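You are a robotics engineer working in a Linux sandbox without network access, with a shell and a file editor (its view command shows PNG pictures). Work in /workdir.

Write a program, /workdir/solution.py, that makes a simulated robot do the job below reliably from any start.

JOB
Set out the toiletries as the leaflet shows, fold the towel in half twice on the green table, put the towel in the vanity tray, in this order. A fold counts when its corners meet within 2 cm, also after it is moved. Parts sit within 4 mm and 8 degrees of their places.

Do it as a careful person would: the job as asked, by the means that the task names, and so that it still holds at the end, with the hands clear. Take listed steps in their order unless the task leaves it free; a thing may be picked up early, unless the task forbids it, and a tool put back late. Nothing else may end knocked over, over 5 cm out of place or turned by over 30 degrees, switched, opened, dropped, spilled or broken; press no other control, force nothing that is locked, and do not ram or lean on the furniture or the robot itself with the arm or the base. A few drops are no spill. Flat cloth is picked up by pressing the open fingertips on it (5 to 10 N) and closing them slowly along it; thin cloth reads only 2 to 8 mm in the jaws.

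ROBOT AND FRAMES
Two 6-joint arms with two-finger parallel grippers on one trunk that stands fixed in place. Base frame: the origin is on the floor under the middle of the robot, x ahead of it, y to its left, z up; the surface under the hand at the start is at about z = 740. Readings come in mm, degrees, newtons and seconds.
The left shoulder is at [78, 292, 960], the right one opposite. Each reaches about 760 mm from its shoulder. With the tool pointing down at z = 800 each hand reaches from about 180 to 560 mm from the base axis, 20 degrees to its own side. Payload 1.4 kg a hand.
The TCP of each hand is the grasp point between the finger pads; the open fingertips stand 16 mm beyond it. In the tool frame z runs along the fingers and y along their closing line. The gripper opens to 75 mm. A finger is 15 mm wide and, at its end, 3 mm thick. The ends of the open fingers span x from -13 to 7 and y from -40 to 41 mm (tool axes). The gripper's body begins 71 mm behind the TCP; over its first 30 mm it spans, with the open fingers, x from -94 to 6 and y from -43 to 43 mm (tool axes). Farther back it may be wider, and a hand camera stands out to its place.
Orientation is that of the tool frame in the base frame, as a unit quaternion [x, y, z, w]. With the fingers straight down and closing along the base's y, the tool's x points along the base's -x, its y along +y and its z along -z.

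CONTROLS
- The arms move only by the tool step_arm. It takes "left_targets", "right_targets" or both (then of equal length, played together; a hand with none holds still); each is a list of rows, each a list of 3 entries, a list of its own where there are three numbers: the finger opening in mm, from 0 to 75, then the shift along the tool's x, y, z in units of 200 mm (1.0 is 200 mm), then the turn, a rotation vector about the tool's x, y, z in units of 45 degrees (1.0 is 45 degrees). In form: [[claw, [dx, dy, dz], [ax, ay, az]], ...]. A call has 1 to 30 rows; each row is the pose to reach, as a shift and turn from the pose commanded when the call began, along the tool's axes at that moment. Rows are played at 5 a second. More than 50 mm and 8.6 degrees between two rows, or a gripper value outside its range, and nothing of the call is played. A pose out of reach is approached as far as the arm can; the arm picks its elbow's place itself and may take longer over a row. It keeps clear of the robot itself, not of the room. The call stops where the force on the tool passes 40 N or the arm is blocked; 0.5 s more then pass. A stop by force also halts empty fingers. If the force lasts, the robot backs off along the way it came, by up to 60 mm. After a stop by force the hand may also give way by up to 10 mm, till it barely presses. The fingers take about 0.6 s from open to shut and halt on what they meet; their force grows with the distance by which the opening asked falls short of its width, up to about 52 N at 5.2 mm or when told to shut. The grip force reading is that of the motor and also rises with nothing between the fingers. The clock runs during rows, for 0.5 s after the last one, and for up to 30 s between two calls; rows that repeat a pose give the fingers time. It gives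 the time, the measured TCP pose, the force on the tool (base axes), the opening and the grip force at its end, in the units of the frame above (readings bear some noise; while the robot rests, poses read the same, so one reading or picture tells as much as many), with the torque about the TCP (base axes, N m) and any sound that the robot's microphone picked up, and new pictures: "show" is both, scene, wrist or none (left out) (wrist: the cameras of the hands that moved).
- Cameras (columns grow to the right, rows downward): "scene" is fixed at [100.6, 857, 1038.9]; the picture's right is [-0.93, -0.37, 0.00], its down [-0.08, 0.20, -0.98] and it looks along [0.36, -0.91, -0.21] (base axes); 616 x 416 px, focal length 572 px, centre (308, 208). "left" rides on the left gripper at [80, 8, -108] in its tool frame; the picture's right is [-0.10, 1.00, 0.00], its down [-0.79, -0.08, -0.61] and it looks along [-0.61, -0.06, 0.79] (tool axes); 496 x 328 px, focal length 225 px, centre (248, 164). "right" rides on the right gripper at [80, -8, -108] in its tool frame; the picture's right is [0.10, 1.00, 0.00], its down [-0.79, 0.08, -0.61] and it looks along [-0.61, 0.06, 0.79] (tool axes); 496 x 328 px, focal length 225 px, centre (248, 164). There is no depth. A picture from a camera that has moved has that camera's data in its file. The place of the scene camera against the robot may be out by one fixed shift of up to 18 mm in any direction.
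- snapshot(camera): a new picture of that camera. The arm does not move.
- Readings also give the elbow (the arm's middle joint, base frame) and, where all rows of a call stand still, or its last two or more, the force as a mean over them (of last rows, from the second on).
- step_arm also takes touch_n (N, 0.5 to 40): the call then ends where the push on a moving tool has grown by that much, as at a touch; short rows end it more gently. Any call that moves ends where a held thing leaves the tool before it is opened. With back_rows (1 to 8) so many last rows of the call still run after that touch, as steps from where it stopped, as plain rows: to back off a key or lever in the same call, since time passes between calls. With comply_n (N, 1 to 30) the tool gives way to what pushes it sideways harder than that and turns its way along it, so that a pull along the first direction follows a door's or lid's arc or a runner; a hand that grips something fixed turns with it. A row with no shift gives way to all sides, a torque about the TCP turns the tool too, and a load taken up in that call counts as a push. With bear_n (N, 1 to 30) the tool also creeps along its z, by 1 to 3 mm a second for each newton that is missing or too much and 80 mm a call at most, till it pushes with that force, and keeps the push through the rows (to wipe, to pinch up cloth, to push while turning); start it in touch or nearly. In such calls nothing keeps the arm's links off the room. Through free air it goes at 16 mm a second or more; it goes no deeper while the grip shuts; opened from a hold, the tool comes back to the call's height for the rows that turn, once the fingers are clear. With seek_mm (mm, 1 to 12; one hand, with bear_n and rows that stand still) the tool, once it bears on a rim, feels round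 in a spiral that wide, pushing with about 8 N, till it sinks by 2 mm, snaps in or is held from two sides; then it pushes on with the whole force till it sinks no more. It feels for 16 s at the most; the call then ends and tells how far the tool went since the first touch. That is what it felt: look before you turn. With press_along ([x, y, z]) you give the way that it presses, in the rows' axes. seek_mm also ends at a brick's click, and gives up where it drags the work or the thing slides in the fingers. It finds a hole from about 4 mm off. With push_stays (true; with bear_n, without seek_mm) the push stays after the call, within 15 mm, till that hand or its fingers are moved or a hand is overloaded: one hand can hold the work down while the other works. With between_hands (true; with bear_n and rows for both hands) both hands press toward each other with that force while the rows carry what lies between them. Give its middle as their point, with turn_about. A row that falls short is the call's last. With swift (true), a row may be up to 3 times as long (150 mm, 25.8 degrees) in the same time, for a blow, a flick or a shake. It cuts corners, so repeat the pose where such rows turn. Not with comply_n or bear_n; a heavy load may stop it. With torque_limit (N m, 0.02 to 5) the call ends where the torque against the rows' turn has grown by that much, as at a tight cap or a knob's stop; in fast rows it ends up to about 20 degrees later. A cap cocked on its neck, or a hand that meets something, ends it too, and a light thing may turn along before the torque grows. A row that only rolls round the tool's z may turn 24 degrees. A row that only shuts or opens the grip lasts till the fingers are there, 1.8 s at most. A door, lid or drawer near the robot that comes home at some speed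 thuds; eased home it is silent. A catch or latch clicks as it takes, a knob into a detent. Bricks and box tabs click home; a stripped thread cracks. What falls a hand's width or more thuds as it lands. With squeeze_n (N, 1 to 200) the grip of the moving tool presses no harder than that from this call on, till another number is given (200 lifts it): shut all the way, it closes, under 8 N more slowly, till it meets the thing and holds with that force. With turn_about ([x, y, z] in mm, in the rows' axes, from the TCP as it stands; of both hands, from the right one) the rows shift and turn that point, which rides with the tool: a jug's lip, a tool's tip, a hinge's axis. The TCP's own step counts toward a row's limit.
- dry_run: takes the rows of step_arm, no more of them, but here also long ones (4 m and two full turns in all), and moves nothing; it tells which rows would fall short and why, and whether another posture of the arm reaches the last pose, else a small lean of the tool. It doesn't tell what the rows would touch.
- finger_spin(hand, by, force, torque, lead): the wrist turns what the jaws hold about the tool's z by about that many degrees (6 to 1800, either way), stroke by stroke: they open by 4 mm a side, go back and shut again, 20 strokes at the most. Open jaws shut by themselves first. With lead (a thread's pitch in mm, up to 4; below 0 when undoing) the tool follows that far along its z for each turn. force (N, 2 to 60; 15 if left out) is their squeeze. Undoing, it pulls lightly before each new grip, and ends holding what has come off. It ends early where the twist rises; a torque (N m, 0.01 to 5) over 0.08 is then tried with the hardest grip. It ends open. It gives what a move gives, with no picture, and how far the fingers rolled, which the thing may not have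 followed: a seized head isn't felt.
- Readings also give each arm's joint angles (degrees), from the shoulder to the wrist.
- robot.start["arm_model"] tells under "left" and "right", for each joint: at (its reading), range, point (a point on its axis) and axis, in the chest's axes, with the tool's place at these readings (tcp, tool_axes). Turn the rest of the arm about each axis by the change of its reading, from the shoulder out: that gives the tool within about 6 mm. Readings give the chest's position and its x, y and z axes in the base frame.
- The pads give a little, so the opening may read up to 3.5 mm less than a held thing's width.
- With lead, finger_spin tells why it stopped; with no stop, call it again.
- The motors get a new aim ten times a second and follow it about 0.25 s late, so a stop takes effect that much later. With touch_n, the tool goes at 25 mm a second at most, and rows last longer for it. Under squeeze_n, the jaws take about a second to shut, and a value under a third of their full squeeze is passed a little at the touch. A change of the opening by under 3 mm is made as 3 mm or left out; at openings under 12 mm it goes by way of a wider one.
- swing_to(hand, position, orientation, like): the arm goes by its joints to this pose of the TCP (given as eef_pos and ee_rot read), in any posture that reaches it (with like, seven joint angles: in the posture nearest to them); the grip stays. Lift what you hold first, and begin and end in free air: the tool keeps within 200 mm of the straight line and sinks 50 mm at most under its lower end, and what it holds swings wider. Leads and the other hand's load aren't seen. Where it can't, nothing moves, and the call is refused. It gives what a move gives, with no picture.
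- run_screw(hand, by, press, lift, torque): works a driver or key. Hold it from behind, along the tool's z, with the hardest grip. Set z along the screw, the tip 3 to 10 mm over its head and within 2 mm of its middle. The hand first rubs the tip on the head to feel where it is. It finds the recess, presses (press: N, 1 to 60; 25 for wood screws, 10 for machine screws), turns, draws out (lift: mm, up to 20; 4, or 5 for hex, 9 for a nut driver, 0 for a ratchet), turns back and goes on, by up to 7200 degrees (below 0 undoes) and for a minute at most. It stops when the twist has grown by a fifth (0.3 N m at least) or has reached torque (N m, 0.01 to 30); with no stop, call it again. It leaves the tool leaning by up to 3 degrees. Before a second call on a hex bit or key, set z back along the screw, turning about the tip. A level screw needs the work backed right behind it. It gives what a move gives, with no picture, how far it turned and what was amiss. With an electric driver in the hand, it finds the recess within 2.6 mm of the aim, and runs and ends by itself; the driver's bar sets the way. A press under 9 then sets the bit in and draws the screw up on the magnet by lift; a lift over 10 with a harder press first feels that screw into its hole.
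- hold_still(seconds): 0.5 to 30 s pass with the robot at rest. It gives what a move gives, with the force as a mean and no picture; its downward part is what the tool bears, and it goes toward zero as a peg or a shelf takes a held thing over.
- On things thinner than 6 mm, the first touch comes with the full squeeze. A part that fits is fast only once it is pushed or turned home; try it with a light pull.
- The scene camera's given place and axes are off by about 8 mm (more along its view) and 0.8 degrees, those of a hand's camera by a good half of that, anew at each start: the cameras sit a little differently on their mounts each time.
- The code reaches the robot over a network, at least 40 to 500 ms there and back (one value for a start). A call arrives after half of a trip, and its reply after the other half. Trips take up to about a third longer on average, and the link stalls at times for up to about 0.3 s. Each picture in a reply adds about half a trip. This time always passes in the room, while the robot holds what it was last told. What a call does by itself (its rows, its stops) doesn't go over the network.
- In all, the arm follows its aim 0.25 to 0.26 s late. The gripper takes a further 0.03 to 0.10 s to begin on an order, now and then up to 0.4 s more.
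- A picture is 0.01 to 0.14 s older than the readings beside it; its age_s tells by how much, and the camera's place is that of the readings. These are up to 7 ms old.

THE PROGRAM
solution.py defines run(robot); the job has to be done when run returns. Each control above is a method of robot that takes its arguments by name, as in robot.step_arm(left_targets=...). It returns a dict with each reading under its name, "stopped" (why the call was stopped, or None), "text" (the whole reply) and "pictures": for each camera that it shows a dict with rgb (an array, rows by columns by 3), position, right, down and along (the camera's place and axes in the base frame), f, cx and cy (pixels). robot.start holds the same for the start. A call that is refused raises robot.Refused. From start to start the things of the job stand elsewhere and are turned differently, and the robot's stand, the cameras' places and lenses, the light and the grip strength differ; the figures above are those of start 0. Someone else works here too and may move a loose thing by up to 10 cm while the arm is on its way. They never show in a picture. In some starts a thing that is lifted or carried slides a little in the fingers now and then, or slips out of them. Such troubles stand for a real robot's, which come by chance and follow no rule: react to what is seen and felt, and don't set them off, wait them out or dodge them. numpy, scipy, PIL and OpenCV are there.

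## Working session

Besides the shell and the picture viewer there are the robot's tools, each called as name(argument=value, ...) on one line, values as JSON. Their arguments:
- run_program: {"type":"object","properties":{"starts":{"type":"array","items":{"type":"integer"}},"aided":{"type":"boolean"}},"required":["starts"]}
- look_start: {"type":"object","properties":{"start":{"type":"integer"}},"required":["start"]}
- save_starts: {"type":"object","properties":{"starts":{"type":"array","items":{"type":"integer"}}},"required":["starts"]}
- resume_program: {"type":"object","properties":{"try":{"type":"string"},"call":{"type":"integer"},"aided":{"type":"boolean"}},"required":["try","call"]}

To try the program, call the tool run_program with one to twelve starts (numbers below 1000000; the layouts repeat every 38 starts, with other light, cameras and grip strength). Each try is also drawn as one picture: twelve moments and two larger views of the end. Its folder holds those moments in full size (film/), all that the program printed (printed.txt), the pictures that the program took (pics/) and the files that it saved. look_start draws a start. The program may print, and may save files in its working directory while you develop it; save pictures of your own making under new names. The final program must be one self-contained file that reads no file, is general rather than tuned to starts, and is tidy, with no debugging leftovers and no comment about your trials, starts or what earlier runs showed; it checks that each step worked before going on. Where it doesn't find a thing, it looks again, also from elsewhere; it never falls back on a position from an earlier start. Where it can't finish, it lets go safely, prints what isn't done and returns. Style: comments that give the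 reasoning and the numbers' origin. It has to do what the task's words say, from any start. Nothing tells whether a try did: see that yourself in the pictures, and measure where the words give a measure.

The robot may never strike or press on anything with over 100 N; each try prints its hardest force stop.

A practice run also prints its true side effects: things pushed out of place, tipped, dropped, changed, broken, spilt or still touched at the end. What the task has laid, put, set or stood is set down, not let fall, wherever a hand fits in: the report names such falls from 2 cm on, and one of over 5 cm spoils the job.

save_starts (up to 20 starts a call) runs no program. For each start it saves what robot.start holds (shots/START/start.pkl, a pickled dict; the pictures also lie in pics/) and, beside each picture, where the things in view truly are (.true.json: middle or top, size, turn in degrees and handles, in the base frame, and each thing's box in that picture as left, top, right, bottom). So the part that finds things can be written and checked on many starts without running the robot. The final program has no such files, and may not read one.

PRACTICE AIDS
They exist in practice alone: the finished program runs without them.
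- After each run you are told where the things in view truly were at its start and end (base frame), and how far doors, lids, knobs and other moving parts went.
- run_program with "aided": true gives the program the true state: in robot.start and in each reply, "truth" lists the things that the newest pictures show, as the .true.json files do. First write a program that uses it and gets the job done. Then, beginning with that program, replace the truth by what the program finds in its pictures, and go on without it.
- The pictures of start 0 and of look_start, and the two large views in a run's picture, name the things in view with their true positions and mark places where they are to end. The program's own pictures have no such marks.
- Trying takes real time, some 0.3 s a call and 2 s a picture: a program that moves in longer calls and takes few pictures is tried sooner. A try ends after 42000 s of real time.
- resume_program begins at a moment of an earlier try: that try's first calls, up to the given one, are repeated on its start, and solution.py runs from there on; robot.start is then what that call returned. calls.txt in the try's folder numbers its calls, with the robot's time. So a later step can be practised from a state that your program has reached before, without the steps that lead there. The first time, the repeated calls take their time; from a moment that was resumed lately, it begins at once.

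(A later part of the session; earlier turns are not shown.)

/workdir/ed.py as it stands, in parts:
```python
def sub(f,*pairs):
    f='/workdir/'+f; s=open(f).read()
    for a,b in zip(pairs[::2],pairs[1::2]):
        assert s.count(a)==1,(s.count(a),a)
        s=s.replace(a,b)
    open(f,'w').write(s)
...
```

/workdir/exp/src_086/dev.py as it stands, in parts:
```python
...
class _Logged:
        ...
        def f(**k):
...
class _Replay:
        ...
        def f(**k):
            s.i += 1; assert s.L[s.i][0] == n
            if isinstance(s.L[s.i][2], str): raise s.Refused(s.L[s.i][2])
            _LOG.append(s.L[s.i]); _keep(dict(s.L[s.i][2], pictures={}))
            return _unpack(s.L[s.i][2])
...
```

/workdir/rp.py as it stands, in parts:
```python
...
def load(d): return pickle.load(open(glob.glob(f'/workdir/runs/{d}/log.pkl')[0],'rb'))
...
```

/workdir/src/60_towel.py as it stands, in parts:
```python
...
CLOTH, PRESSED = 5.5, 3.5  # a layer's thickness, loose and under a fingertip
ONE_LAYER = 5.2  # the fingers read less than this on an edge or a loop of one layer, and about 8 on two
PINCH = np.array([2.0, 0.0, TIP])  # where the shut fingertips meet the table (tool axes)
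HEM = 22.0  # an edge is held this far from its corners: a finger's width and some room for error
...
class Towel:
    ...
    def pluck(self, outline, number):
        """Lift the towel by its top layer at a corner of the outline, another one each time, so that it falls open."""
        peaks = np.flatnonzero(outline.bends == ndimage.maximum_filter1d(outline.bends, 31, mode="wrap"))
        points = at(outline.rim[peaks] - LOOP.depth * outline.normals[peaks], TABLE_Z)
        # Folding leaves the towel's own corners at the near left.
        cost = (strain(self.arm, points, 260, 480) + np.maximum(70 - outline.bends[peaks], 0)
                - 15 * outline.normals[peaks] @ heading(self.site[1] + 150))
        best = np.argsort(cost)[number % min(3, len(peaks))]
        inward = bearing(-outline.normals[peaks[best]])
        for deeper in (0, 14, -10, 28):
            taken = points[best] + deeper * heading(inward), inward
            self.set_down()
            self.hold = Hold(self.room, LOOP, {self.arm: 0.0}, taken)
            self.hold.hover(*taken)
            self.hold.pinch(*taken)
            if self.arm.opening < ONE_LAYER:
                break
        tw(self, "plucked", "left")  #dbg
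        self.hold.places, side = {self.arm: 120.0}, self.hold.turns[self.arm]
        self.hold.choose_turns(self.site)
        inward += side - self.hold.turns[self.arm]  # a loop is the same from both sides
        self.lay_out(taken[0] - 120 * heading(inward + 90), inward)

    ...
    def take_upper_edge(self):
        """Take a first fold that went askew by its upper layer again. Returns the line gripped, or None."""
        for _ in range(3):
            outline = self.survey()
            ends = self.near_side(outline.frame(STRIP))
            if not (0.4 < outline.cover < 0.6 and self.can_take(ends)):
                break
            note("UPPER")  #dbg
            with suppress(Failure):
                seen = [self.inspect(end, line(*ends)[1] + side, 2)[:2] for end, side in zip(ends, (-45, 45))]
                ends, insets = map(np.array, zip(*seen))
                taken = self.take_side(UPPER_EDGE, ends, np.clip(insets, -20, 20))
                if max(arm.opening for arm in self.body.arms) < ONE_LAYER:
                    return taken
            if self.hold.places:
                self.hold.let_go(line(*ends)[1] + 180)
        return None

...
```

```bash
cd /workdir && python3 - <<'E'
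from ed import *
sub('src/60_towel.py',
'''ONE_LAYER = 5.2  # the fingers read less than this on an edge or a loop of one layer, and about 8 on two
''','''ONE_EDGE, ONE_LOOP = 3.6, 5.2  # the fingers read less than this on one layer, and about 3.8 and 8 on two
''',
'self.arm.opening < ONE_LAYER','self.arm.opening < ONE_LOOP',
'self.body.arms) < ONE_LAYER','self.body.arms) < ONE_EDGE')
E
grep -n ONE_ src/*.py; python3 build.py; cp -r src exp/src_097
```

```text
src/60_towel.py:6:ONE_EDGE, ONE_LOOP = 3.6, 5.2  # the fingers read less than this on one layer, and about 3.8 and 8 on two
src/60_towel.py:545:            if self.arm.opening < ONE_LOOP:
src/60_towel.py:605:                if max(arm.opening for arm in self.body.arms) < ONE_EDGE:
```

run_program(starts=[1242,1243,1246,1248,1249,1251,1252,1253,1254,1255,1256,1288], aided=true)

```text
start 1242: the program ran to its end; ended at 1273 s after 685 calls; force stops 0; side effects: none; picture: runs/097_start1242/film.png
truly, at the start (base frame, mm): lotion bottle middle [380.0, -43.0, 779.0], turned -157.0 degrees; mouthwash bottle middle [368.0, -458.0, 779.0], turned -52.0 degrees; bath gel bottle middle [427.0, 29.0, 779.0], turned 111.0 degrees; dental kit middle [266.0, -412.0, 785.0], turned 105.0 degrees; wrapped soap middle [279.0, -288.0, 750.0], turned -2.0 degrees; towel middle [427.0, 111.0, 764.0], its own corners [[442.0, 132.0, 743.0], [488.0, 38.0, 743.0], [413.0, -4.0, 799.0], [351.0, 206.0, 743.0]], 29% lying open; green table top [580.0, 20.0, 740.0], turned -90.0 degrees; vanity tray top [470.0, -241.0, 746.0], turned -90.0 degrees; vanity tray middle [470.0, -275.0, 752.0], turned -90.0 degrees
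truly, at the end (base frame, mm): lotion bottle middle [579.0, -379.0, 787.0], turned 145.0 degrees; mouthwash bottle middle [531.0, -378.0, 787.0], turned -28.0 degrees; bath gel bottle middle [481.0, -378.0, 787.0], turned 50.0 degrees; dental kit middle [431.0, -379.0, 793.0], turned 90.0 degrees; wrapped soap middle [370.0, -379.0, 768.0], turned -71.0 degrees; towel middle [439.0, -241.0, 759.0], its own corners [[379.0, -144.0, 757.0], [383.0, -149.0, 775.0], [387.0, -140.0, 774.0], [384.0, -143.0, 766.0]], 26% lying open; green table top [580.0, 20.0, 740.0], turned -90.0 degrees; vanity tray top [470.0, -241.0, 746.0], turned -90.0 degrees; vanity tray middle [470.0, -275.0, 752.0], turned -90.0 degrees

start 1243: the program ran to its end; ended at 5124 s after 2554 calls; force stops 0; side effects: none; picture: runs/097_start1243/film.png
truly, at the start (base frame, mm): lotion bottle middle [306.0, 49.0, 779.0], turned 71.0 degrees; mouthwash bottle middle [393.0, 148.0, 779.0], turned -16.0 degrees; bath gel bottle middle [375.0, 214.0, 779.0], turned 80.0 degrees; dental kit middle [314.0, -73.0, 785.0], turned -21.0 degrees; wrapped soap middle [325.0, -300.0, 750.0], turned -52.0 degrees; towel middle [502.0, 281.0, 761.0], its own corners [[509.0, 315.0, 743.0], [551.0, 198.0, 744.0], [473.0, 180.0, 775.0], [433.0, 384.0, 743.0]], 30% lying open; green table top [630.0, 170.0, 740.0], turned -90.0 degrees; vanity tray top [520.0, -91.0, 746.0], turned -90.0 degrees; vanity tray middle [520.0, -125.0, 752.0], turned -90.0 degrees
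truly, at the end (base frame, mm): lotion bottle middle [619.0, -236.0, 787.0], turned 22.0 degrees; mouthwash bottle middle [572.0, -246.0, 787.0], turned -36.0 degrees; bath gel bottle middle [524.0, -257.0, 787.0], turned 51.0 degrees; dental kit middle [475.0, -269.0, 793.0], turned -77.0 degrees; wrapped soap middle [416.0, -282.0, 768.0], turned -81.0 degrees; towel middle [450.0, -132.0, 759.0], its own corners [[375.0, -50.0, 765.0], [377.0, -59.0, 780.0], [377.0, -46.0, 782.0], [370.0, -52.0, 773.0]], 26% lying open; green table top [630.0, 170.0, 740.0], turned -90.0 degrees; vanity tray top [483.0, -126.0, 746.0], turned -77.0 degrees; vanity tray middle [491.0, -159.0, 752.0], turned -77.0 degrees

start 1246: the program ran to its end; ended at 1087 s after 655 calls; force stops 0; side effects: none; picture: runs/097_start1246/film.png
truly, at the start (base frame, mm): lotion bottle middle [351.0, -329.0, 779.0], turned -90.0 degrees; mouthwash bottle middle [340.0, -242.0, 779.0], turned -90.0 degrees; bath gel bottle middle [340.0, -62.0, 779.0], turned -22.0 degrees; dental kit middle [351.0, -494.0, 785.0], turned -139.0 degrees; wrapped soap middle [293.0, -316.0, 750.0], turned 176.0 degrees; towel middle [494.0, 85.0, 762.0], its own corners [[490.0, 121.0, 743.0], [570.0, 25.0, 744.0], [504.0, -18.0, 777.0], [389.0, 159.0, 743.0]], 28% lying open; green table top [630.0, 20.0, 740.0], turned -90.0 degrees; vanity tray top [520.0, -241.0, 746.0], turned -90.0 degrees; vanity tray middle [520.0, -275.0, 752.0], turned -90.0 degrees
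truly, at the end (base frame, mm): lotion bottle middle [630.0, -378.0, 787.0], turned -67.0 degrees; mouthwash bottle middle [581.0, -379.0, 787.0], turned -148.0 degrees; bath gel bottle middle [530.0, -379.0, 787.0], turned -63.0 degrees; dental kit middle [479.0, -379.0, 793.0], turned -90.0 degrees; wrapped soap middle [420.0, -379.0, 768.0], turned -126.0 degrees; towel middle [482.0, -241.0, 759.0], its own corners [[413.0, -146.0, 749.0], [414.0, -152.0, 770.0], [418.0, -145.0, 763.0], [417.0, -151.0, 755.0]], 26% lying open; green table top [630.0, 20.0, 740.0], turned -90.0 degrees; vanity tray top [520.0, -241.0, 746.0], turned -90.0 degrees; vanity tray middle [520.0, -275.0, 752.0], turned -90.0 degrees

start 1248: the program ran to its end; ended at 1073 s after 574 calls; force stops 0; side effects: none; picture: runs/097_start1248/film.png
truly, at the start (base frame, mm): lotion bottle middle [415.0, 105.0, 779.0], turned -99.0 degrees; mouthwash bottle middle [497.0, 106.0, 779.0], turned 103.0 degrees; bath gel bottle middle [378.0, -181.0, 779.0], turned -125.0 degrees; dental kit middle [395.0, -283.0, 785.0], turned -49.0 degrees; wrapped soap middle [396.0, -374.0, 750.0], turned -94.0 degrees; towel middle [540.0, 283.0, 760.0], its own corners [[560.0, 322.0, 743.0], [590.0, 206.0, 744.0], [498.0, 155.0, 743.0], [482.0, 408.0, 743.0]], 34% lying open; green table top [680.0, 120.0, 740.0], turned -90.0 degrees; vanity tray top [570.0, -141.0, 746.0], turned -90.0 degrees; vanity tray middle [570.0, -175.0, 752.0], turned -90.0 degrees
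truly, at the end (base frame, mm): lotion bottle middle [680.0, -279.0, 787.0], turned -150.0 degrees; mouthwash bottle middle [630.0, -278.0, 787.0], turned 56.0 degrees; bath gel bottle middle [579.0, -279.0, 787.0], turned -140.0 degrees; dental kit middle [530.0, -279.0, 793.0], turned -90.0 degrees; wrapped soap middle [470.0, -279.0, 768.0], turned -77.0 degrees; towel middle [530.0, -149.0, 759.0], its own corners [[463.0, -56.0, 749.0], [462.0, -65.0, 769.0], [465.0, -50.0, 762.0], [464.0, -55.0, 755.0]], 25% lying open; green table top [680.0, 120.0, 740.0], turned -90.0 degrees; vanity tray top [570.0, -141.0, 746.0], turned -90.0 degrees; vanity tray middle [570.0, -175.0, 752.0], turned -90.0 degrees

start 1249: the program ran to its end; ended at 1040 s after 614 calls; force stops 0; side effects: none; picture: runs/097_start1249/film.png
truly, at the start (base frame, mm): lotion bottle middle [295.0, -3.0, 779.0], turned -53.0 degrees; mouthwash bottle middle [284.0, -90.0, 779.0], turned 28.0 degrees; bath gel bottle middle [320.0, 138.0, 779.0], turned 10.0 degrees; dental kit middle [434.0, 41.0, 785.0], turned 151.0 degrees; wrapped soap middle [359.0, -408.0, 750.0], turned 85.0 degrees; towel middle [373.0, 310.0, 760.0], its own corners [[378.0, 341.0, 743.0], [365.0, 189.0, 743.0], [362.0, 202.0, 755.0], [301.0, 406.0, 743.0]], 30% lying open; green table top [580.0, 120.0, 740.0], turned -90.0 degrees; vanity tray top [470.0, -141.0, 746.0], turned -90.0 degrees; vanity tray middle [470.0, -175.0, 752.0], turned -90.0 degrees
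truly, at the end (base frame, mm): lotion bottle middle [580.0, -278.0, 787.0], turned -122.0 degrees; mouthwash bottle middle [529.0, -279.0, 787.0], turned -22.0 degrees; bath gel bottle middle [481.0, -278.0, 787.0], turned -52.0 degrees; dental kit middle [430.0, -279.0, 793.0], turned 91.0 degrees; wrapped soap middle [371.0, -278.0, 768.0], turned 103.0 degrees; towel middle [435.0, -148.0, 759.0], its own corners [[375.0, -51.0, 749.0], [376.0, -56.0, 769.0], [377.0, -43.0, 766.0], [367.0, -52.0, 757.0]], 25% lying open; green table top [580.0, 120.0, 740.0], turned -90.0 degrees; vanity tray top [470.0, -141.0, 746.0], turned -90.0 degrees; vanity tray middle [470.0, -175.0, 752.0], turned -90.0 degrees

start 1251: the program ran to its end; ended at 3725 s after 2158 calls; force stops 0; side effects: none; picture: runs/097_start1251/film.png
truly, at the start (base frame, mm): lotion bottle middle [468.0, -318.0, 779.0], turned 162.0 degrees; mouthwash bottle middle [342.0, -114.0, 779.0], turned 21.0 degrees; bath gel bottle middle [355.0, 53.0, 779.0], turned -141.0 degrees; dental kit middle [432.0, 57.0, 785.0], turned 46.0 degrees; wrapped soap middle [332.0, -245.0, 750.0], turned -83.0 degrees; towel middle [448.0, 294.0, 761.0], its own corners [[448.0, 334.0, 743.0], [525.0, 232.0, 743.0], [462.0, 184.0, 751.0], [349.0, 374.0, 743.0]], 28% lying open; green table top [630.0, 170.0, 740.0], turned -90.0 degrees; vanity tray top [520.0, -91.0, 746.0], turned -90.0 degrees; vanity tray middle [520.0, -125.0, 752.0], turned -90.0 degrees
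truly, at the end (base frame, mm): lotion bottle middle [605.0, -290.0, 787.0], turned -165.0 degrees; mouthwash bottle middle [562.0, -314.0, 787.0], turned 34.0 degrees; bath gel bottle middle [518.0, -338.0, 787.0], turned -145.0 degrees; dental kit middle [472.0, -362.0, 793.0], turned -63.0 degrees; wrapped soap middle [419.0, -389.0, 768.0], turned -80.0 degrees; towel middle [418.0, -240.0, 759.0], its own corners [[321.0, -175.0, 765.0], [323.0, -175.0, 759.0], [323.0, -174.0, 753.0], [321.0, -189.0, 769.0]], 26% lying open; green table top [630.0, 170.0, 740.0], turned -90.0 degrees; vanity tray middle [460.0, -251.0, 752.0], turned -63.0 degrees; leaflet middle [849.0, 75.0, 873.0], turned -84.0 degrees
Stopped, since the mouthwash does not stay in its well. Not done: make sure that the toiletries are still in their wells.

start 1252: the program ran to its end; ended at 851 s after 502 calls; force stops 0; side effects: none; picture: runs/097_start1252/film.png
truly, at the start (base frame, mm): lotion bottle middle [565.0, 117.0, 779.0], turned -154.0 degrees; mouthwash bottle middle [439.0, 0.0, 779.0], turned -74.0 degrees; bath gel bottle middle [440.0, 117.0, 779.0], turned -169.0 degrees; dental kit middle [474.0, -355.0, 785.0], turned -162.0 degrees; wrapped soap middle [431.0, -202.0, 750.0], turned 60.0 degrees; towel middle [560.0, 333.0, 761.0], its own corners [[561.0, 367.0, 743.0], [618.0, 254.0, 744.0], [551.0, 223.0, 774.0], [471.0, 428.0, 743.0]], 28% lying open; green table top [730.0, 170.0, 740.0], turned -90.0 degrees; vanity tray top [620.0, -91.0, 746.0], turned -90.0 degrees
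truly, at the end (base frame, mm): lotion bottle middle [730.0, -229.0, 787.0], turned 177.0 degrees; mouthwash bottle middle [679.0, -227.0, 787.0], turned -106.0 degrees; bath gel bottle middle [631.0, -228.0, 787.0], turned 151.0 degrees; dental kit middle [581.0, -229.0, 793.0], turned -90.0 degrees; wrapped soap middle [520.0, -230.0, 768.0], turned 46.0 degrees; towel middle [581.0, -96.0, 759.0], its own corners [[517.0, 1.0, 749.0], [513.0, -20.0, 774.0], [517.0, 5.0, 763.0], [512.0, 2.0, 754.0]], 26% lying open; green table top [730.0, 170.0, 740.0], turned -90.0 degrees; vanity tray top [620.0, -91.0, 746.0], turned -90.0 degrees

start 1253: the program ran to its end; ended at 1165 s after 670 calls; force stops 0; side effects: none; picture: runs/097_start1253/film.png
truly, at the start (base frame, mm): lotion bottle middle [378.0, 153.0, 779.0], turned 120.0 degrees; mouthwash bottle middle [480.0, 79.0, 779.0], turned -18.0 degrees; bath gel bottle middle [318.0, -22.0, 779.0], turned 179.0 degrees; dental kit middle [314.0, -119.0, 785.0], turned -113.0 degrees; wrapped soap middle [319.0, -251.0, 750.0], turned -123.0 degrees; towel middle [481.0, 334.0, 761.0], its own corners [[477.0, 370.0, 743.0], [559.0, 271.0, 743.0], [507.0, 224.0, 750.0], [376.0, 407.0, 743.0]], 28% lying open; green table top [630.0, 170.0, 740.0], turned -90.0 degrees; vanity tray top [520.0, -91.0, 746.0], turned -90.0 degrees; vanity tray middle [520.0, -125.0, 752.0], turned -90.0 degrees
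truly, at the end (base frame, mm): lotion bottle middle [629.0, -228.0, 787.0], turned 60.0 degrees; mouthwash bottle middle [579.0, -229.0, 787.0], turned -39.0 degrees; bath gel bottle middle [530.0, -229.0, 787.0], turned 138.0 degrees; dental kit middle [481.0, -229.0, 793.0], turned -90.0 degrees; wrapped soap middle [419.0, -229.0, 768.0], turned -168.0 degrees; towel middle [477.0, -97.0, 759.0], its own corners [[410.0, -6.0, 749.0], [408.0, -12.0, 772.0], [410.0, 0.0, 760.0], [408.0, -5.0, 755.0]], 25% lying open; green table top [630.0, 170.0, 740.0], turned -90.0 degrees; vanity tray top [520.0, -91.0, 746.0], turned -90.0 degrees; vanity tray middle [520.0, -125.0, 752.0], turned -90.0 degrees

start 1254: the program ran to its end; ended at 769 s after 448 calls; force stops 0; side effects: none; picture: runs/097_start1254/film.png
truly, at the start (base frame, mm): lotion bottle middle [371.0, 185.0, 779.0], turned 177.0 degrees; mouthwash bottle middle [467.0, 154.0, 779.0], turned 16.0 degrees; bath gel bottle middle [321.0, -171.0, 779.0], turned -171.0 degrees; dental kit middle [473.0, -358.0, 785.0], turned 52.0 degrees; wrapped soap middle [318.0, 3.0, 750.0], turned -2.0 degrees; towel middle [483.0, 265.0, 760.0], its own corners [[502.0, 305.0, 743.0], [526.0, 184.0, 744.0], [438.0, 149.0, 744.0], [431.0, 386.0, 743.0]], 31% lying open; green table top [630.0, 170.0, 740.0], turned -90.0 degrees; vanity tray top [520.0, -91.0, 746.0], turned -90.0 degrees; vanity tray middle [520.0, -125.0, 752.0], turned -90.0 degrees
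truly, at the end (base frame, mm): lotion bottle middle [629.0, -229.0, 787.0], turned 121.0 degrees; mouthwash bottle middle [579.0, -229.0, 787.0], turned -20.0 degrees; bath gel bottle middle [531.0, -227.0, 787.0], turned 165.0 degrees; dental kit middle [480.0, -228.0, 793.0], turned 90.0 degrees; wrapped soap middle [420.0, -230.0, 768.0], turned -63.0 degrees; towel middle [475.0, -99.0, 760.0], its own corners [[402.0, -16.0, 749.0], [396.0, -18.0, 768.0], [396.0, -7.0, 762.0], [404.0, -12.0, 755.0]], 26% lying open; green table top [630.0, 170.0, 740.0], turned -90.0 degrees; vanity tray top [520.0, -91.0, 746.0], turned -90.0 degrees; vanity tray middle [520.0, -125.0, 752.0], turned -90.0 degrees

start 1255: the program ran to its end; ended at 1962 s after 979 calls; force stops 0; side effects: none; picture: runs/097_start1255/film.png
truly, at the start (base frame, mm): lotion bottle middle [430.0, 69.0, 779.0], turned 90.0 degrees; mouthwash bottle middle [443.0, -75.0, 779.0], turned 164.0 degrees; bath gel bottle middle [449.0, -278.0, 779.0], turned 85.0 degrees; dental kit middle [400.0, -146.0, 785.0], turned -89.0 degrees; wrapped soap middle [544.0, -404.0, 750.0], turned -158.0 degrees; towel middle [536.0, 372.0, 762.0], its own corners [[544.0, 408.0, 743.0], [600.0, 292.0, 743.0], [539.0, 264.0, 770.0], [454.0, 470.0, 743.0]], 30% lying open; green table top [730.0, 170.0, 740.0], turned -90.0 degrees; vanity tray top [620.0, -91.0, 746.0], turned -90.0 degrees; vanity tray middle [620.0, -125.0, 752.0], turned -90.0 degrees
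truly, at the end (base frame, mm): lotion bottle middle [729.0, -229.0, 787.0], turned 38.0 degrees; mouthwash bottle middle [681.0, -229.0, 787.0], turned -169.0 degrees; bath gel bottle middle [631.0, -228.0, 787.0], turned 88.0 degrees; dental kit middle [580.0, -229.0, 793.0], turned -89.0 degrees; wrapped soap middle [521.0, -229.0, 768.0], turned -163.0 degrees; towel middle [572.0, -101.0, 760.0], its own corners [[508.0, -8.0, 749.0], [508.0, -11.0, 769.0], [512.0, 4.0, 761.0], [506.0, -8.0, 755.0]], 26% lying open; green table top [730.0, 170.0, 740.0], turned -90.0 degrees; vanity tray top [620.0, -91.0, 746.0], turned -90.0 degrees

start 1256: the program ran to its end; ended at 4242 s after 2105 calls; force stops 0; side effects: none; picture: runs/097_start1256/film.png
truly, at the start (base frame, mm): lotion bottle middle [329.0, -387.0, 779.0], turned 47.0 degrees; mouthwash bottle middle [305.0, 117.0, 779.0], turned 123.0 degrees; bath gel bottle middle [391.0, 57.0, 779.0], turned -28.0 degrees; dental kit middle [236.0, -207.0, 785.0], turned 74.0 degrees; wrapped soap middle [214.0, -274.0, 750.0], turned -172.0 degrees; towel middle [309.0, 242.0, 759.0], its own corners [[315.0, 272.0, 743.0], [362.0, 170.0, 744.0], [271.0, 117.0, 743.0], [235.0, 356.0, 743.0]], 32% lying open; green table top [530.0, 120.0, 740.0], turned -90.0 degrees; vanity tray top [420.0, -141.0, 746.0], turned -90.0 degrees; vanity tray middle [420.0, -175.0, 752.0], turned -90.0 degrees; leaflet middle [695.0, -27.0, 873.0], turned -86.0 degrees
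truly, at the end (base frame, mm): lotion bottle middle [529.0, -278.0, 787.0], turned 71.0 degrees; mouthwash bottle middle [480.0, -278.0, 787.0], turned 63.0 degrees; bath gel bottle middle [431.0, -279.0, 787.0], turned -77.0 degrees; dental kit middle [379.0, -279.0, 793.0], turned 90.0 degrees; wrapped soap middle [320.0, -279.0, 768.0], turned -141.0 degrees; towel middle [390.0, -143.0, 759.0], its own corners [[331.0, -45.0, 763.0], [326.0, -48.0, 757.0], [325.0, -47.0, 751.0], [321.0, -58.0, 771.0]], 26% lying open; green table top [530.0, 120.0, 740.0], turned -90.0 degrees; vanity tray top [420.0, -141.0, 746.0], turned -90.0 degrees; vanity tray middle [420.0, -175.0, 752.0], turned -90.0 degrees

start 1288: the program ran to its end; ended at 3332 s after 1767 calls; force stops 0; side effects: none; picture: runs/097_start1288/film.png
truly, at the start (base frame, mm): lotion bottle middle [498.0, 31.0, 779.0], turned -170.0 degrees; mouthwash bottle middle [346.0, 171.0, 779.0], turned -61.0 degrees; bath gel bottle middle [416.0, 131.0, 779.0], turned 146.0 degrees; dental kit middle [448.0, 84.0, 785.0], turned 20.0 degrees; wrapped soap middle [630.0, -22.0, 750.0], turned -7.0 degrees; towel middle [227.0, 544.0, 760.0], its own corners [[207.0, 569.0, 743.0], [317.0, 527.0, 743.0], [287.0, 434.0, 745.0], [108.0, 564.0, 743.0]], 31% lying open; green table top [431.0, 530.0, 740.0], turned -45.0 degrees; vanity tray top [538.0, 268.0, 746.0], turned -45.0 degrees; leaflet middle [693.0, 540.0, 873.0], turned -50.0 degrees; vanity tray middle [562.0, 244.0, 752.0], turned -45.0 degrees
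truly, at the end (base frame, mm): lotion bottle middle [713.0, 248.0, 787.0], turned 159.0 degrees; mouthwash bottle middle [678.0, 214.0, 787.0], turned -9.0 degrees; bath gel bottle middle [643.0, 177.0, 787.0], turned -176.0 degrees; dental kit middle [607.0, 142.0, 793.0], turned 135.0 degrees; wrapped soap middle [565.0, 100.0, 768.0], turned 48.0 degrees; towel middle [512.0, 242.0, 759.0], its own corners [[406.0, 271.0, 772.0], [403.0, 260.0, 749.0], [400.0, 258.0, 756.0], [394.0, 265.0, 771.0]], 26% lying open; green table top [431.0, 530.0, 740.0], turned -45.0 degrees; vanity tray top [538.0, 268.0, 746.0], turned -45.0 degrees
```

```bash
cd /workdir && cat > ov2.sh <<'E'
for d in runs/$1_start*; do echo -n "== ${d#*start}: "; grep -E "FAILED|SPREAD|FOLD1|FOLD2|STOWED|DONE|TROUBLE|REFUSED|\]   gap|spread:|plucked|taken|UPPER|inset 4" $d/notes.txt | sed -E 's/^\[[0-9]+\] +//; s/SPREAD.*/SPREAD/; s/(FOLD1|FOLD2) .* D/\1/; s/(STAGED|STOWED) .* D/\1/; s/(plucked|taken) .*/\1/; s/; the commanded.*//; s/stopped in row [0-9]+//; s/the towel.s //; s/ +/ /g' | tr '\n' '|' | cut -c1-1500; cat $d/printed.txt; done
E
bash ov2.sh 097
```

```text
== 1242: taken|SPREAD|FOLD1 [4, 12]|gap 12.19 8.04 7.00|FOLD2 [13]|inset 4 [-0.26 -9.61 0. ] True|STOWED 9|DONE|
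== 1243: SPREAD|FOLD1 [1, 20]|gap 18.69 16.00 7.00|FAILED 1 corners do not meet|UPPER|UPPER|UPPER|plucked|spread: the towel is not in the fingers|plucked|FAILED 0 the towel could not be spread out|spread: the towel is not in the fingers|plucked|FAILED 0 the towel could not be spread out|plucked|plucked|spread: (left hand): the held thing left the tool|SPREAD|FOLD1 [3, 20]|gap 21.06 17.72 4.33|FAILED 1 corners do not meet|UPPER|FOLD1 [10, 14]|gap 15.02 12.93 0.63|FOLD2 [17]|inset 4 [ -0.71 -13.02 0. ] True|STOWED 13|DONE|
== 1246: TROUBLE (right hand): the held thing left the tool|TROUBLE the dental kit is no longer where it was|SPREAD|FAILED 0 the towel is not in the fingers|SPREAD|FOLD1 [4, 19]|gap 14.14 11.00 7.00|FOLD2 [10]|inset 4 [ 3.5 -7. 0. ] True|STOWED 8|DONE|
== 1248: SPREAD|FAILED 0 the towel is not in the fingers|SPREAD|FOLD1 [2, 14]|gap 15.37 11.00 7.00|FOLD2 [16]|inset 4 [ 0.5 -10. 0. ] True|STOWED 15|DONE|
== 1249: SPREAD|FOLD1 [4, 16]|gap 17.15 18.00 7.00|FAILED 1 corners do not meet|UPPER|FOLD1 [12, 10]|gap 11.73 8.95 4.21|FOLD2 [15]|inset 4 [ 3.61 -13.45 0. ] True|STOWED 13|DONE|
== 1251: SPREAD|FOLD1 [6, 15]|gap 17.28 15.50 7.00|FAILED 1 corners do not meet|UPPER|UPPER|UPPER|plucked|plucked|FAILED 0 the towel could not be spread out|plucked|spread: the towel is not in the fingers|plucked|SPREAD|FOLD1 [10, 4]|gap 10.37 6.50 4.80|FOLD2 [13]|inset 4 [ 0.39 -14.99 0. ] True|STOWED 15|
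Stopped, since the mouthwash does not stay in its well. Not done: make sure that the toiletries are still in their wells.
== 1252: SPREAD|FOLD1 [4, 13]|FAILED 1 corners do not meet|UPPER|FOLD1 [6, 15]|gap 12.82 13.00 7.00|FOLD2 [14]|inset 4 [ -0. -11.5 0. ] True|STOWED 25|DONE|
== 1253: taken|SPREAD|FOLD1 [5, 15]|gap 17.08 14.81 7.00|FAILED 1 corners do not meet|UPPER|FOLD1 [4, 15]|gap 15.94 13.50 5.03|FOLD2 [11]|inset 4 [ 0.79 -8.02 0. ] True|STOWED 12|DONE|
== 1254: SPREAD|FOLD1 [6, 14]|gap 14.23 9.51 7.00|FOLD2 [14]|inset 4 [ 0. -16.5 0. ] True|STOWED 11|DONE|
== 1255: SPREAD|FOLD1 [8, 13]|gap 14.50 35.00 7.00|FAILED 1 corners do not meet|UPPER|UPPER|FOLD1 [4, 13]|FAILED 1 corners do not meet|UPPER|UPPER|FAILED 0 the towel is not in the fingers|UPPER|FAILED 0 the towel is not in the fingers|UPPER|FOLD1 [13, 22]|gap 17.99 22.00 3.00|FAILED 1 corners do not meet|UPPER|FOLD1 [27, 24]|FAILED 1 the first fold is askew|UPPER|FAILED 0 (right hand): the held thing left the tool|UPPER|FAILED 0 the towel is not in the fingers|UPPER|FOLD1 [4, 9]|gap 13.85 15.22 -1.00|FOLD2 [19]|inset 4 [ 2.34 -12.94 0. ] True|STOWED 15|DONE|
== 1256: taken|taken|taken|SPREAD|FOLD1 [4, 19]|gap 17.91 15.94 7.00|FAILED 1 corners do not meet|UPPER|UPPER|UPPER|plucked|plucked|plucked|spread: the towel is not in the fingers|plucked|plucked|FAILED 0 the towel could not be spread out|taken|SPREAD|FOLD1 [14, 2]|gap 15.47 9.13 4.54|FOLD2 [14]|inset 4 [ -1.88 -11.85 0. ] True|STOWED 16|DONE|
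== 1288: spread: an arm did not get to its goal|SPREAD|FOLD1 [6, 23]|gap 19.72 19.37 7.00|FAILED 1 corners do not meet|plucked|plucked|plucked|FAILED 0 the towel could not be spread out|taken|SPREAD|FOLD1 [24, 1]|gap 17.90 9.34 3.23|FAILED 1 corners do not meet|UPPER|FOLD1 [20, 4]|gap 14.56 12.00 2.42|FOLD2 [17]|inset 4 [15.15 -1.3 0. ] True|STOWED 14|DONE|
```

```bash
cd /workdir && cp exp/final_086.txt solution.py && python3 an28.py 097 | sed 's/\.0\([],]\)/\1/g; s/later \[[^]]*\] //' | awk '$1>=3.3' ; python3 - <<'E'
import pickle,numpy as np
for s in (1243,1251):
    L=pickle.load(open(f'runs/097_start{s}/log.pkl','rb')); last=None
    for i,e in enumerate(L):
        if isinstance(e[2],dict):
            for t in e[2].get('truth') or []:
                if t['name']=='vanity tray' and 'centre' in t:
                    c=(*t['centre'],t['yaw'])
                    if last is None or np.abs(np.array(c)-last[1]).max()>2: print(s,'between',last and last[0],i,c)
                    last=(i,np.array(c))
E
grep -A16 STAGED runs/097_start1252/notes.txt | cut -c1-170
```

```text
3.4 right up-lo [-13, 14] z [3, 8] tip-up [19, 31] moved [1, 21] inset -1 held [0, 1] 097_start1255
3.5 left up-lo [3, -3] z [3, 8] tip-up [19, -9] moved [4, 19] inset 6 held [0, 1] 097_start1252
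3.9 left up-lo [0, 6] z [6, 14] tip-up [27, -7] moved [25, 25] inset 6 held None 097_start1251
3.9 left up-lo [1, 8] z [9, 16] tip-up [25, -10] moved [24, 23] inset 3 held None 097_start1251
3.9 left up-lo [2, 6] z [9, 15] tip-up [21, -10] moved [21, 20] inset 1 held None 097_start1251
4.0 left up-lo [1, 3] z [9, 14] tip-up [29, -10] moved [30, 29] inset 9 held None 097_start1256
4.2 right up-lo [-1, 13] z [3, 9] tip-up [21, 30] moved [8, 25] inset 0 held None 097_start1255
4.3 left up-lo [0, 2] z [11, 18] tip-up [22, -7] moved [21, 23] inset 7 held None 097_start1243
4.3 left up-lo [0, 2] z [9, 15] tip-up [25, -13] moved [25, 26] inset 6 held None 097_start1256
4.3 left up-lo [-2, 2] z [11, 18] tip-up [21, -14] moved [18, 21] inset 2 held None 097_start1256
5.0 left up-lo [2, 3] z [12, 20] tip-up [18, -10] moved [19, 18] inset 5 held None 097_start1243
5.1 left up-lo [0, 1] z [10, 16] tip-up [25, -10] moved [25, 27] inset 9 held None 097_start1243
5.3 right up-lo [-10, 9] z [3, 8] tip-up [37, 36] moved [31, 37] inset 34 held None 097_start1255
1243 between None 0 (520.0, -125.0, 752.0, -90.0)
1243 between 946 947 (491.0, -159.0, 752.0, -77.0)
1251 between None 0 (520.0, -125.0, 752.0, -90.0)
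1251 between 748 749 (460.0, -251.0, 752.0, -63.0)
[471] STAGED mid [-87. 309.] axis 93 -176 size 195 134 top 779.00 z0 3 [[-8,6,26],[6,5,13],[4,6,4]] D 14
[479]   pinch right [-0.92  0.54  1.76] gap 9.00 [-2.9 -5.   5.5] pitch 45 felt 5.61
[480] pinched mid [-86. 310.] axis 95 -176 size 189 124 top 781.00 z0 3 [[-15,6,26],[6,4,13],[5,6,4]] D 21
[482]   led right [ 3.3  -0.03 -0.72] [ 0 45  0] gap 8.20
[484] laid mid [-39.  32.] axis 92 -178 size 178 131 top 805.00 z0 9 [[-21,5,26],[4,0,14],[1,5,5]] D 25
[494] shot 2 cover 0.24 [[520.  -2. 749.] [516. -23. 774.] [520.   2. 763.] [515.  -1. 754.]] 0.26
[494] packet [-37.  30. 740.] 90.00 [200.1 139.9]
[495] STOWED mid [-39.  29.] axis 91 -179 size 192 134 top 788.00 z0 9 [[-21,5,25],[4,0,14],[1,5,5]] D 25
[501] tray [np.int64(46), np.int64(46), np.int64(92), np.int64(93)] [2.05 4.07 1.07 0.98]
[501] at well lotion 0.46 [0.48 0.94] [ 0.25 -0.67  0.1 ] truth [-0. -0.  0. -0. -0.]
[501] at well mouthwash 0.46 [0.48 0.94] [0.05 0.73 0.06] truth [-1.  2.  0. -0. -0.]
[501] at well bath gel 0.39 [0.41 0.94] [2.05 0.02 0.15] truth [ 1.  1.  0. -0. -0.]
[501] at well dental kit 0.46 [0.5  0.88] [ 0.11 -0.66  0.23] truth [ 1.  -0.   0.   0.1 -0. ]
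[501] at well soap 0.62 [0.64 0.95] [-1.58 -1.51  0.1 ] truth [-0. -1.  0. -0. -0.]
[502] DONE
[502] real 944.37 cpu 36.85
```

```bash
cd /workdir && for p in "1243 925 960" "1251 730 765"; do set -- $p; echo == $1; awk -v a=$2 -v b=$3 -F'[][]' '$2>=a && $2<=b' runs/097_start$1/notes.txt | cut -c1-190; done; python3 - <<'E'
import glob,cv2,numpy as np
fs=sorted(glob.glob('runs/097_start1243/shot*.png')); fs=[f for f in fs if int(f[-8:-4])>420][:42]
T=[cv2.resize(cv2.imread(f),(318,195),interpolation=cv2.INTER_AREA) for f in fs]
cv2.imwrite('/tmp/sp.png',np.vstack([np.hstack(T[i:i+6]) for i in range(0,42,6)]))
E
```

```text
== 1243
[929] shot 3 cover 0.80 [[586. 467. 743.] [669.  85. 743.] [591. 142. 743.] [323. 393. 750.]] 0.81
[929] misses [[35.3  5.6] [ 4.5 92.8]] plain [176.8 187.8] 1 tired 4
[929] stroke [ 27.8   8.6   0.2   0.    0.   -7.2 100. ] lack 79.11
[932]   slid [-1.75 -4.43  0.28] [-7.4 -3.4  3.6]
[944] shot 3 cover 0.80 [[655. 524. 743.] [681. 130. 743.] [614. 198. 743.] [384. 478. 750.]] 0.80
[944] misses [[ 12.8   1.3] [ 21.3 123.6]] plain [382.6 147.5] 0 tired 5
[944] stroke [  74.9 1521.6 1425.4    0.     0.   -27.9  260. ] lack 109.17
[947]   slid [23.51 14.39  5.69] [6.2 1.2 3.6]
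== 1251
[730] shot 4 cover 0.79 [[596. 616. 743.] [641. 271. 743.] [675. 328. 743.] [350. 492. 746.]] 0.75
[730] misses [[ 65.2   2.6] [  0.5 122.5]] plain [263.2 184.2] 1 tired 5
[730] stroke [ 76.2  11.5   0.3   0.    0.  -19.1 160. ] lack 98.24
[733]   slid [11.15  8.63  5.97] [-0.9  2.1  3. ]
[746] shot 3 cover 0.76 [[668. 484. 743.] [598. 144. 743.] [650. 186. 743.] [396. 448. 746.]] 0.74
[746] misses [[ 66.6   2.8] [  2.5 134.4]] plain [277.6 181.6] 0 tired 6
[746] stroke [  56.  1540.  1400.4    9.4    0.   -32.3  340. ] lack 118.24
[749]   slid [23.1 30.9  9.3] [-0.6 11.   6.9]
```

View /tmp/sp.png

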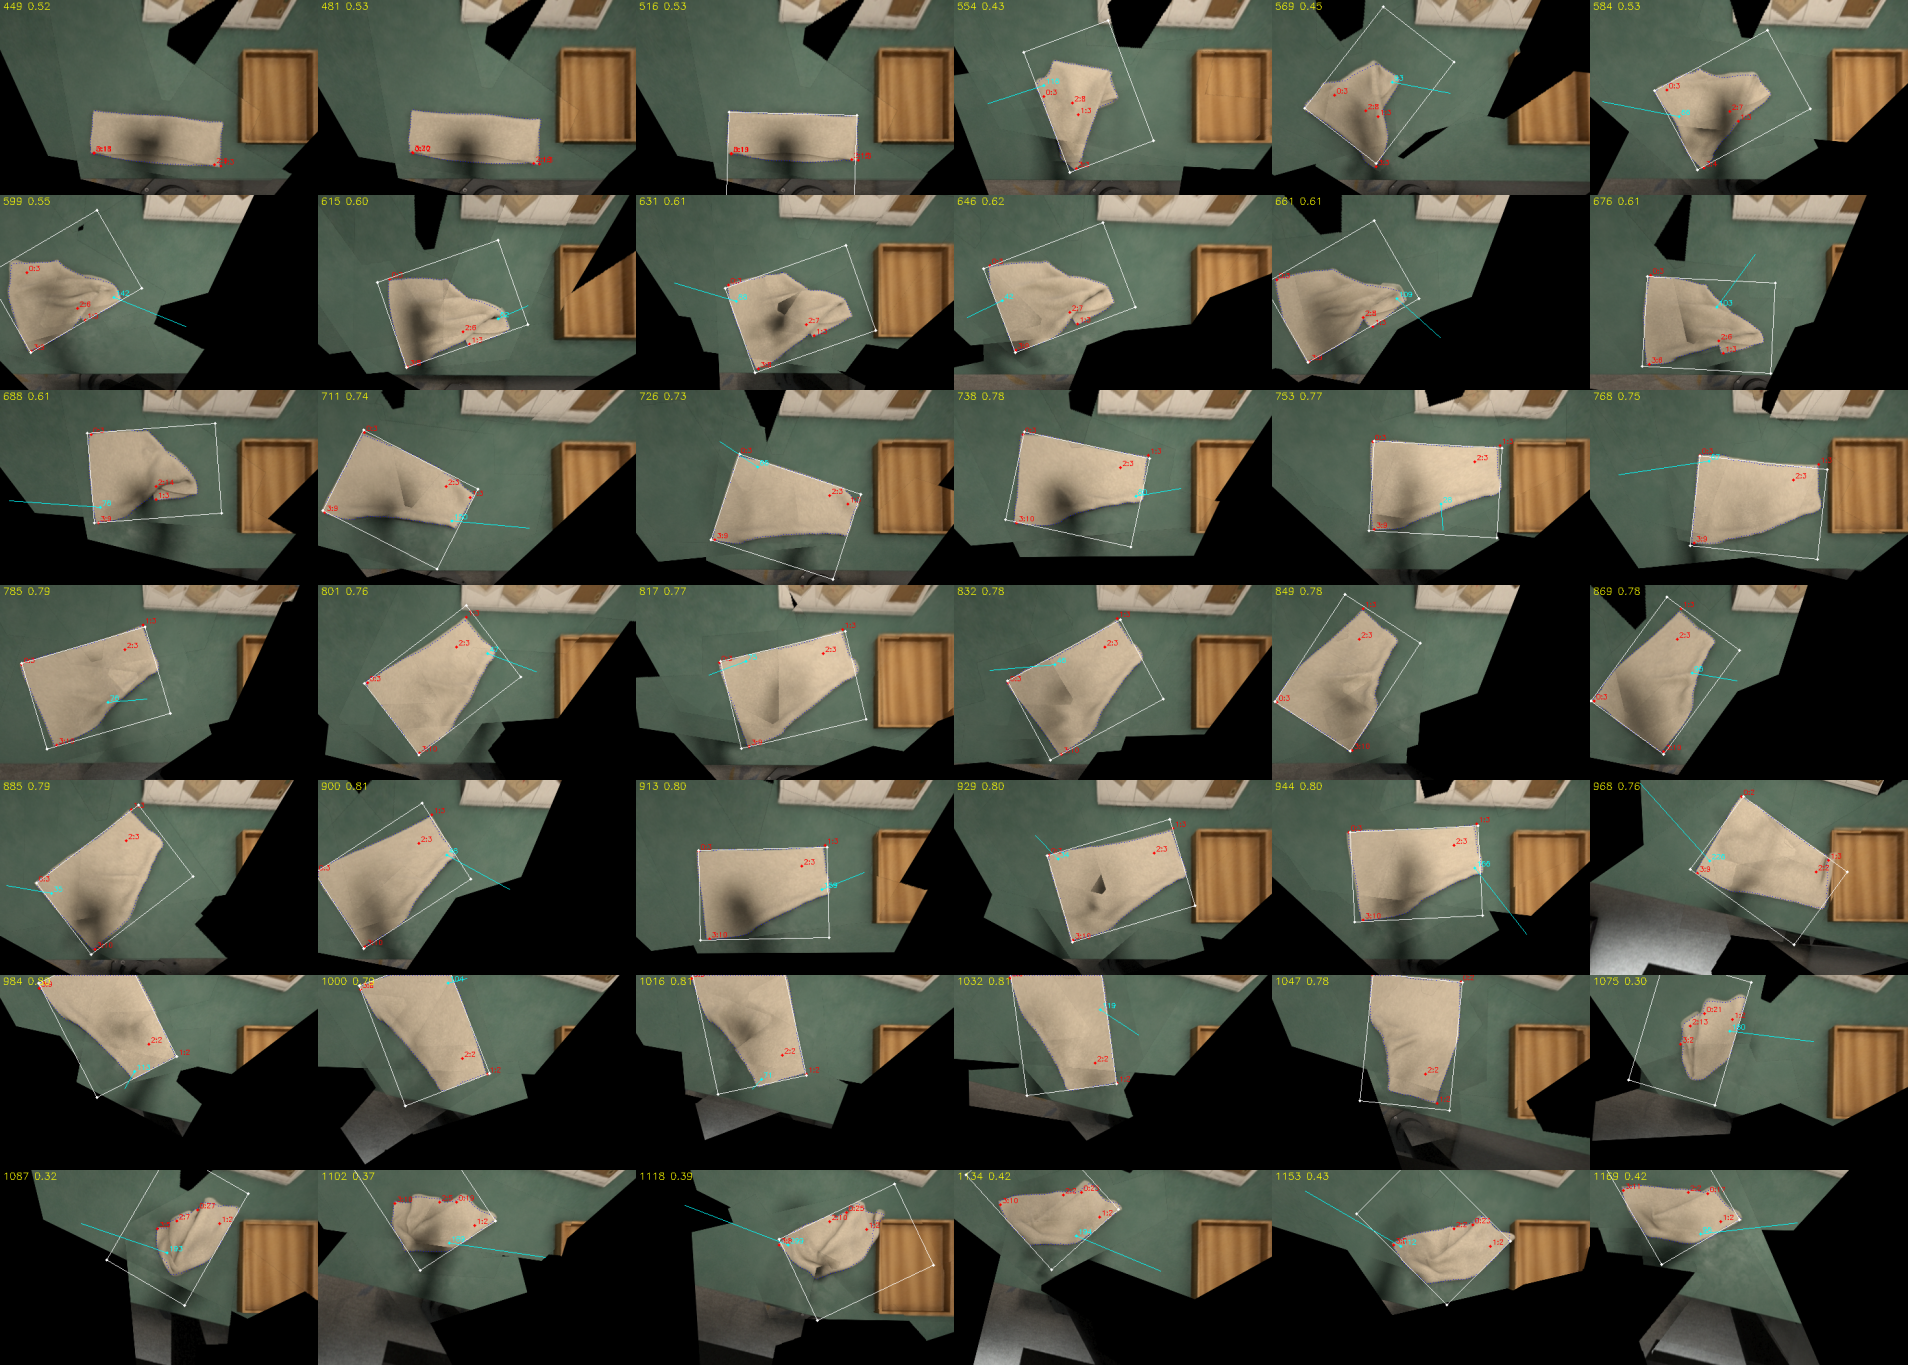

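```bash
cd /workdir && md5sum solution.py exp/final_086.txt && wc -l src/*.py && diff -r exp/src_086 src | head -200
```

```text
d01cb31842ea0184d435cb4ccdc87860  solution.py
d01cb31842ea0184d435cb4ccdc87860  exp/final_086.txt
   101 src/00_head.py
   322 src/10_arm.py
    86 src/20_view.py
   289 src/30_tray.py
   208 src/40_room.py
   172 src/50_items.py
   379 src/55_setout.py
   778 src/60_towel.py
    27 src/70_run.py
   162 src/dev.py
  2524 total
diff -r exp/src_086/60_towel.py src/60_towel.py
6c6
< ONE_LAYER = 5.2  # the fingers read less than this on an edge or a loop of one layer, and about 8 on two
---
> ONE_EDGE, ONE_LOOP = 3.6, 5.2  # the fingers read less than this on one layer, and about 3.8 and 8 on two
140a141,151
> def corner_gap(view, corner, inward):
>     """How far apart the two corners at the strip's right end are. The upper layer's edge is a dark line that slants,
>     so only its last 12 mm are read. A slack corner also stands higher, which overstates the longer gaps."""
>     depths = np.arange(-8, 45, 0.5)
>     points = corner + at(grid(np.arange(0, 19, 1.5), depths), 0.0) @ turn((45 - inward) * UP)
>     lower = depths[0] + 0.5 * np.median(view.sample(view.table(4), at(points[5:], TABLE_Z + CLOTH / 2)) @ (depths < 10))
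>     light = view.sample(np.log(cv2.GaussianBlur(view.light, (0, 0), 0.8) + 10), at(points[:9], TABLE_Z + 2 * CLOTH + 2))
>     upper = depths[(ndimage.gaussian_filter1d(light.mean(0), 2, order=2) * (depths > lower + 3)).argmax()]
>     return 6.5 + 0.72 * (upper - lower)
> 
> 
259c270
<         self.slack = 8.5  # how much shorter than the lower layer the first fold lays the upper one
---
>         self.slack = 7.0  # how much shorter than the lower layer the first fold lays the upper one
534c545
<             if self.arm.opening < ONE_LAYER:
---
>             if self.arm.opening < ONE_LOOP:
591c602
<                 seen = [self.inspect(end, line(*ends)[1] + side, 2) for end, side in zip(ends, (-45, 45))]
---
>                 seen = [self.inspect(end, line(*ends)[1] + side, 2)[:2] for end, side in zip(ends, (-45, 45))]
594c605
<                 if max(arm.opening for arm in self.body.arms) < ONE_LAYER:
---
>                 if max(arm.opening for arm in self.body.arms) < ONE_EDGE:
637c648
<         """Look closely at a corner from outside. Returns its place and the way on to the top layer's corner."""
---
>         """Look closely at a corner from outside. Returns its place, the way on to the top layer's, and the view."""
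648c659
<         return at(corner, TABLE_Z), top_inset(view, corner, inward, layers)
---
>         return at(corner, TABLE_Z), top_inset(view, corner, inward, layers), view
651,652c662,664
<         """The place of a corner whose layers meet across the strip, and how far short the top one ends along it."""
<         corner, inset = self.inspect(corner, inward, layers)
---
>         """Make sure that a corner's layers meet across the strip. Returns its place, how far short the top layer
>         ends along the strip, and the view."""
>         corner, inset, view = self.inspect(corner, inward, layers)
656c668
<         return corner, along
---
>         return corner, along, view
669,673c681,689
<         # The upper layer should cover the left end and be 15 mm short of the right; such a step reads 4 mm too little.
<         left, bare = self.check_corner(left, inward - 135, 2)
<         right, short = self.check_corner(right, inward - 45, 2)
<         if bare > 9 or not 5.5 <= short <= 16.5:
<             self.slack += np.clip(11 - short, -8, 8) / 2  # about half of the error is the arm's, and comes again
---
>         # The upper layer should cover the left end, and be short of the right one by 14 mm at the corner and by 10
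>         # farther along the edge. The corners must meet within 20 mm, and the readings are good to about 2.5.
>         left, bare, _ = self.check_corner(left, inward - 135, 2)
>         right, short, view = self.check_corner(right, inward - 45, 2)
>         gap = corner_gap(view, right, inward - 45)
>         note("  gap", gap, short, self.slack)  #dbg
>         if bare > 9 or gap > 17 or not 5.5 <= short <= 16.5:
>             # About half of the error is the arm's, and comes again.
>             self.slack += np.clip(np.mean([14 - gap, 10 - short]), -8, 8) / 2
```

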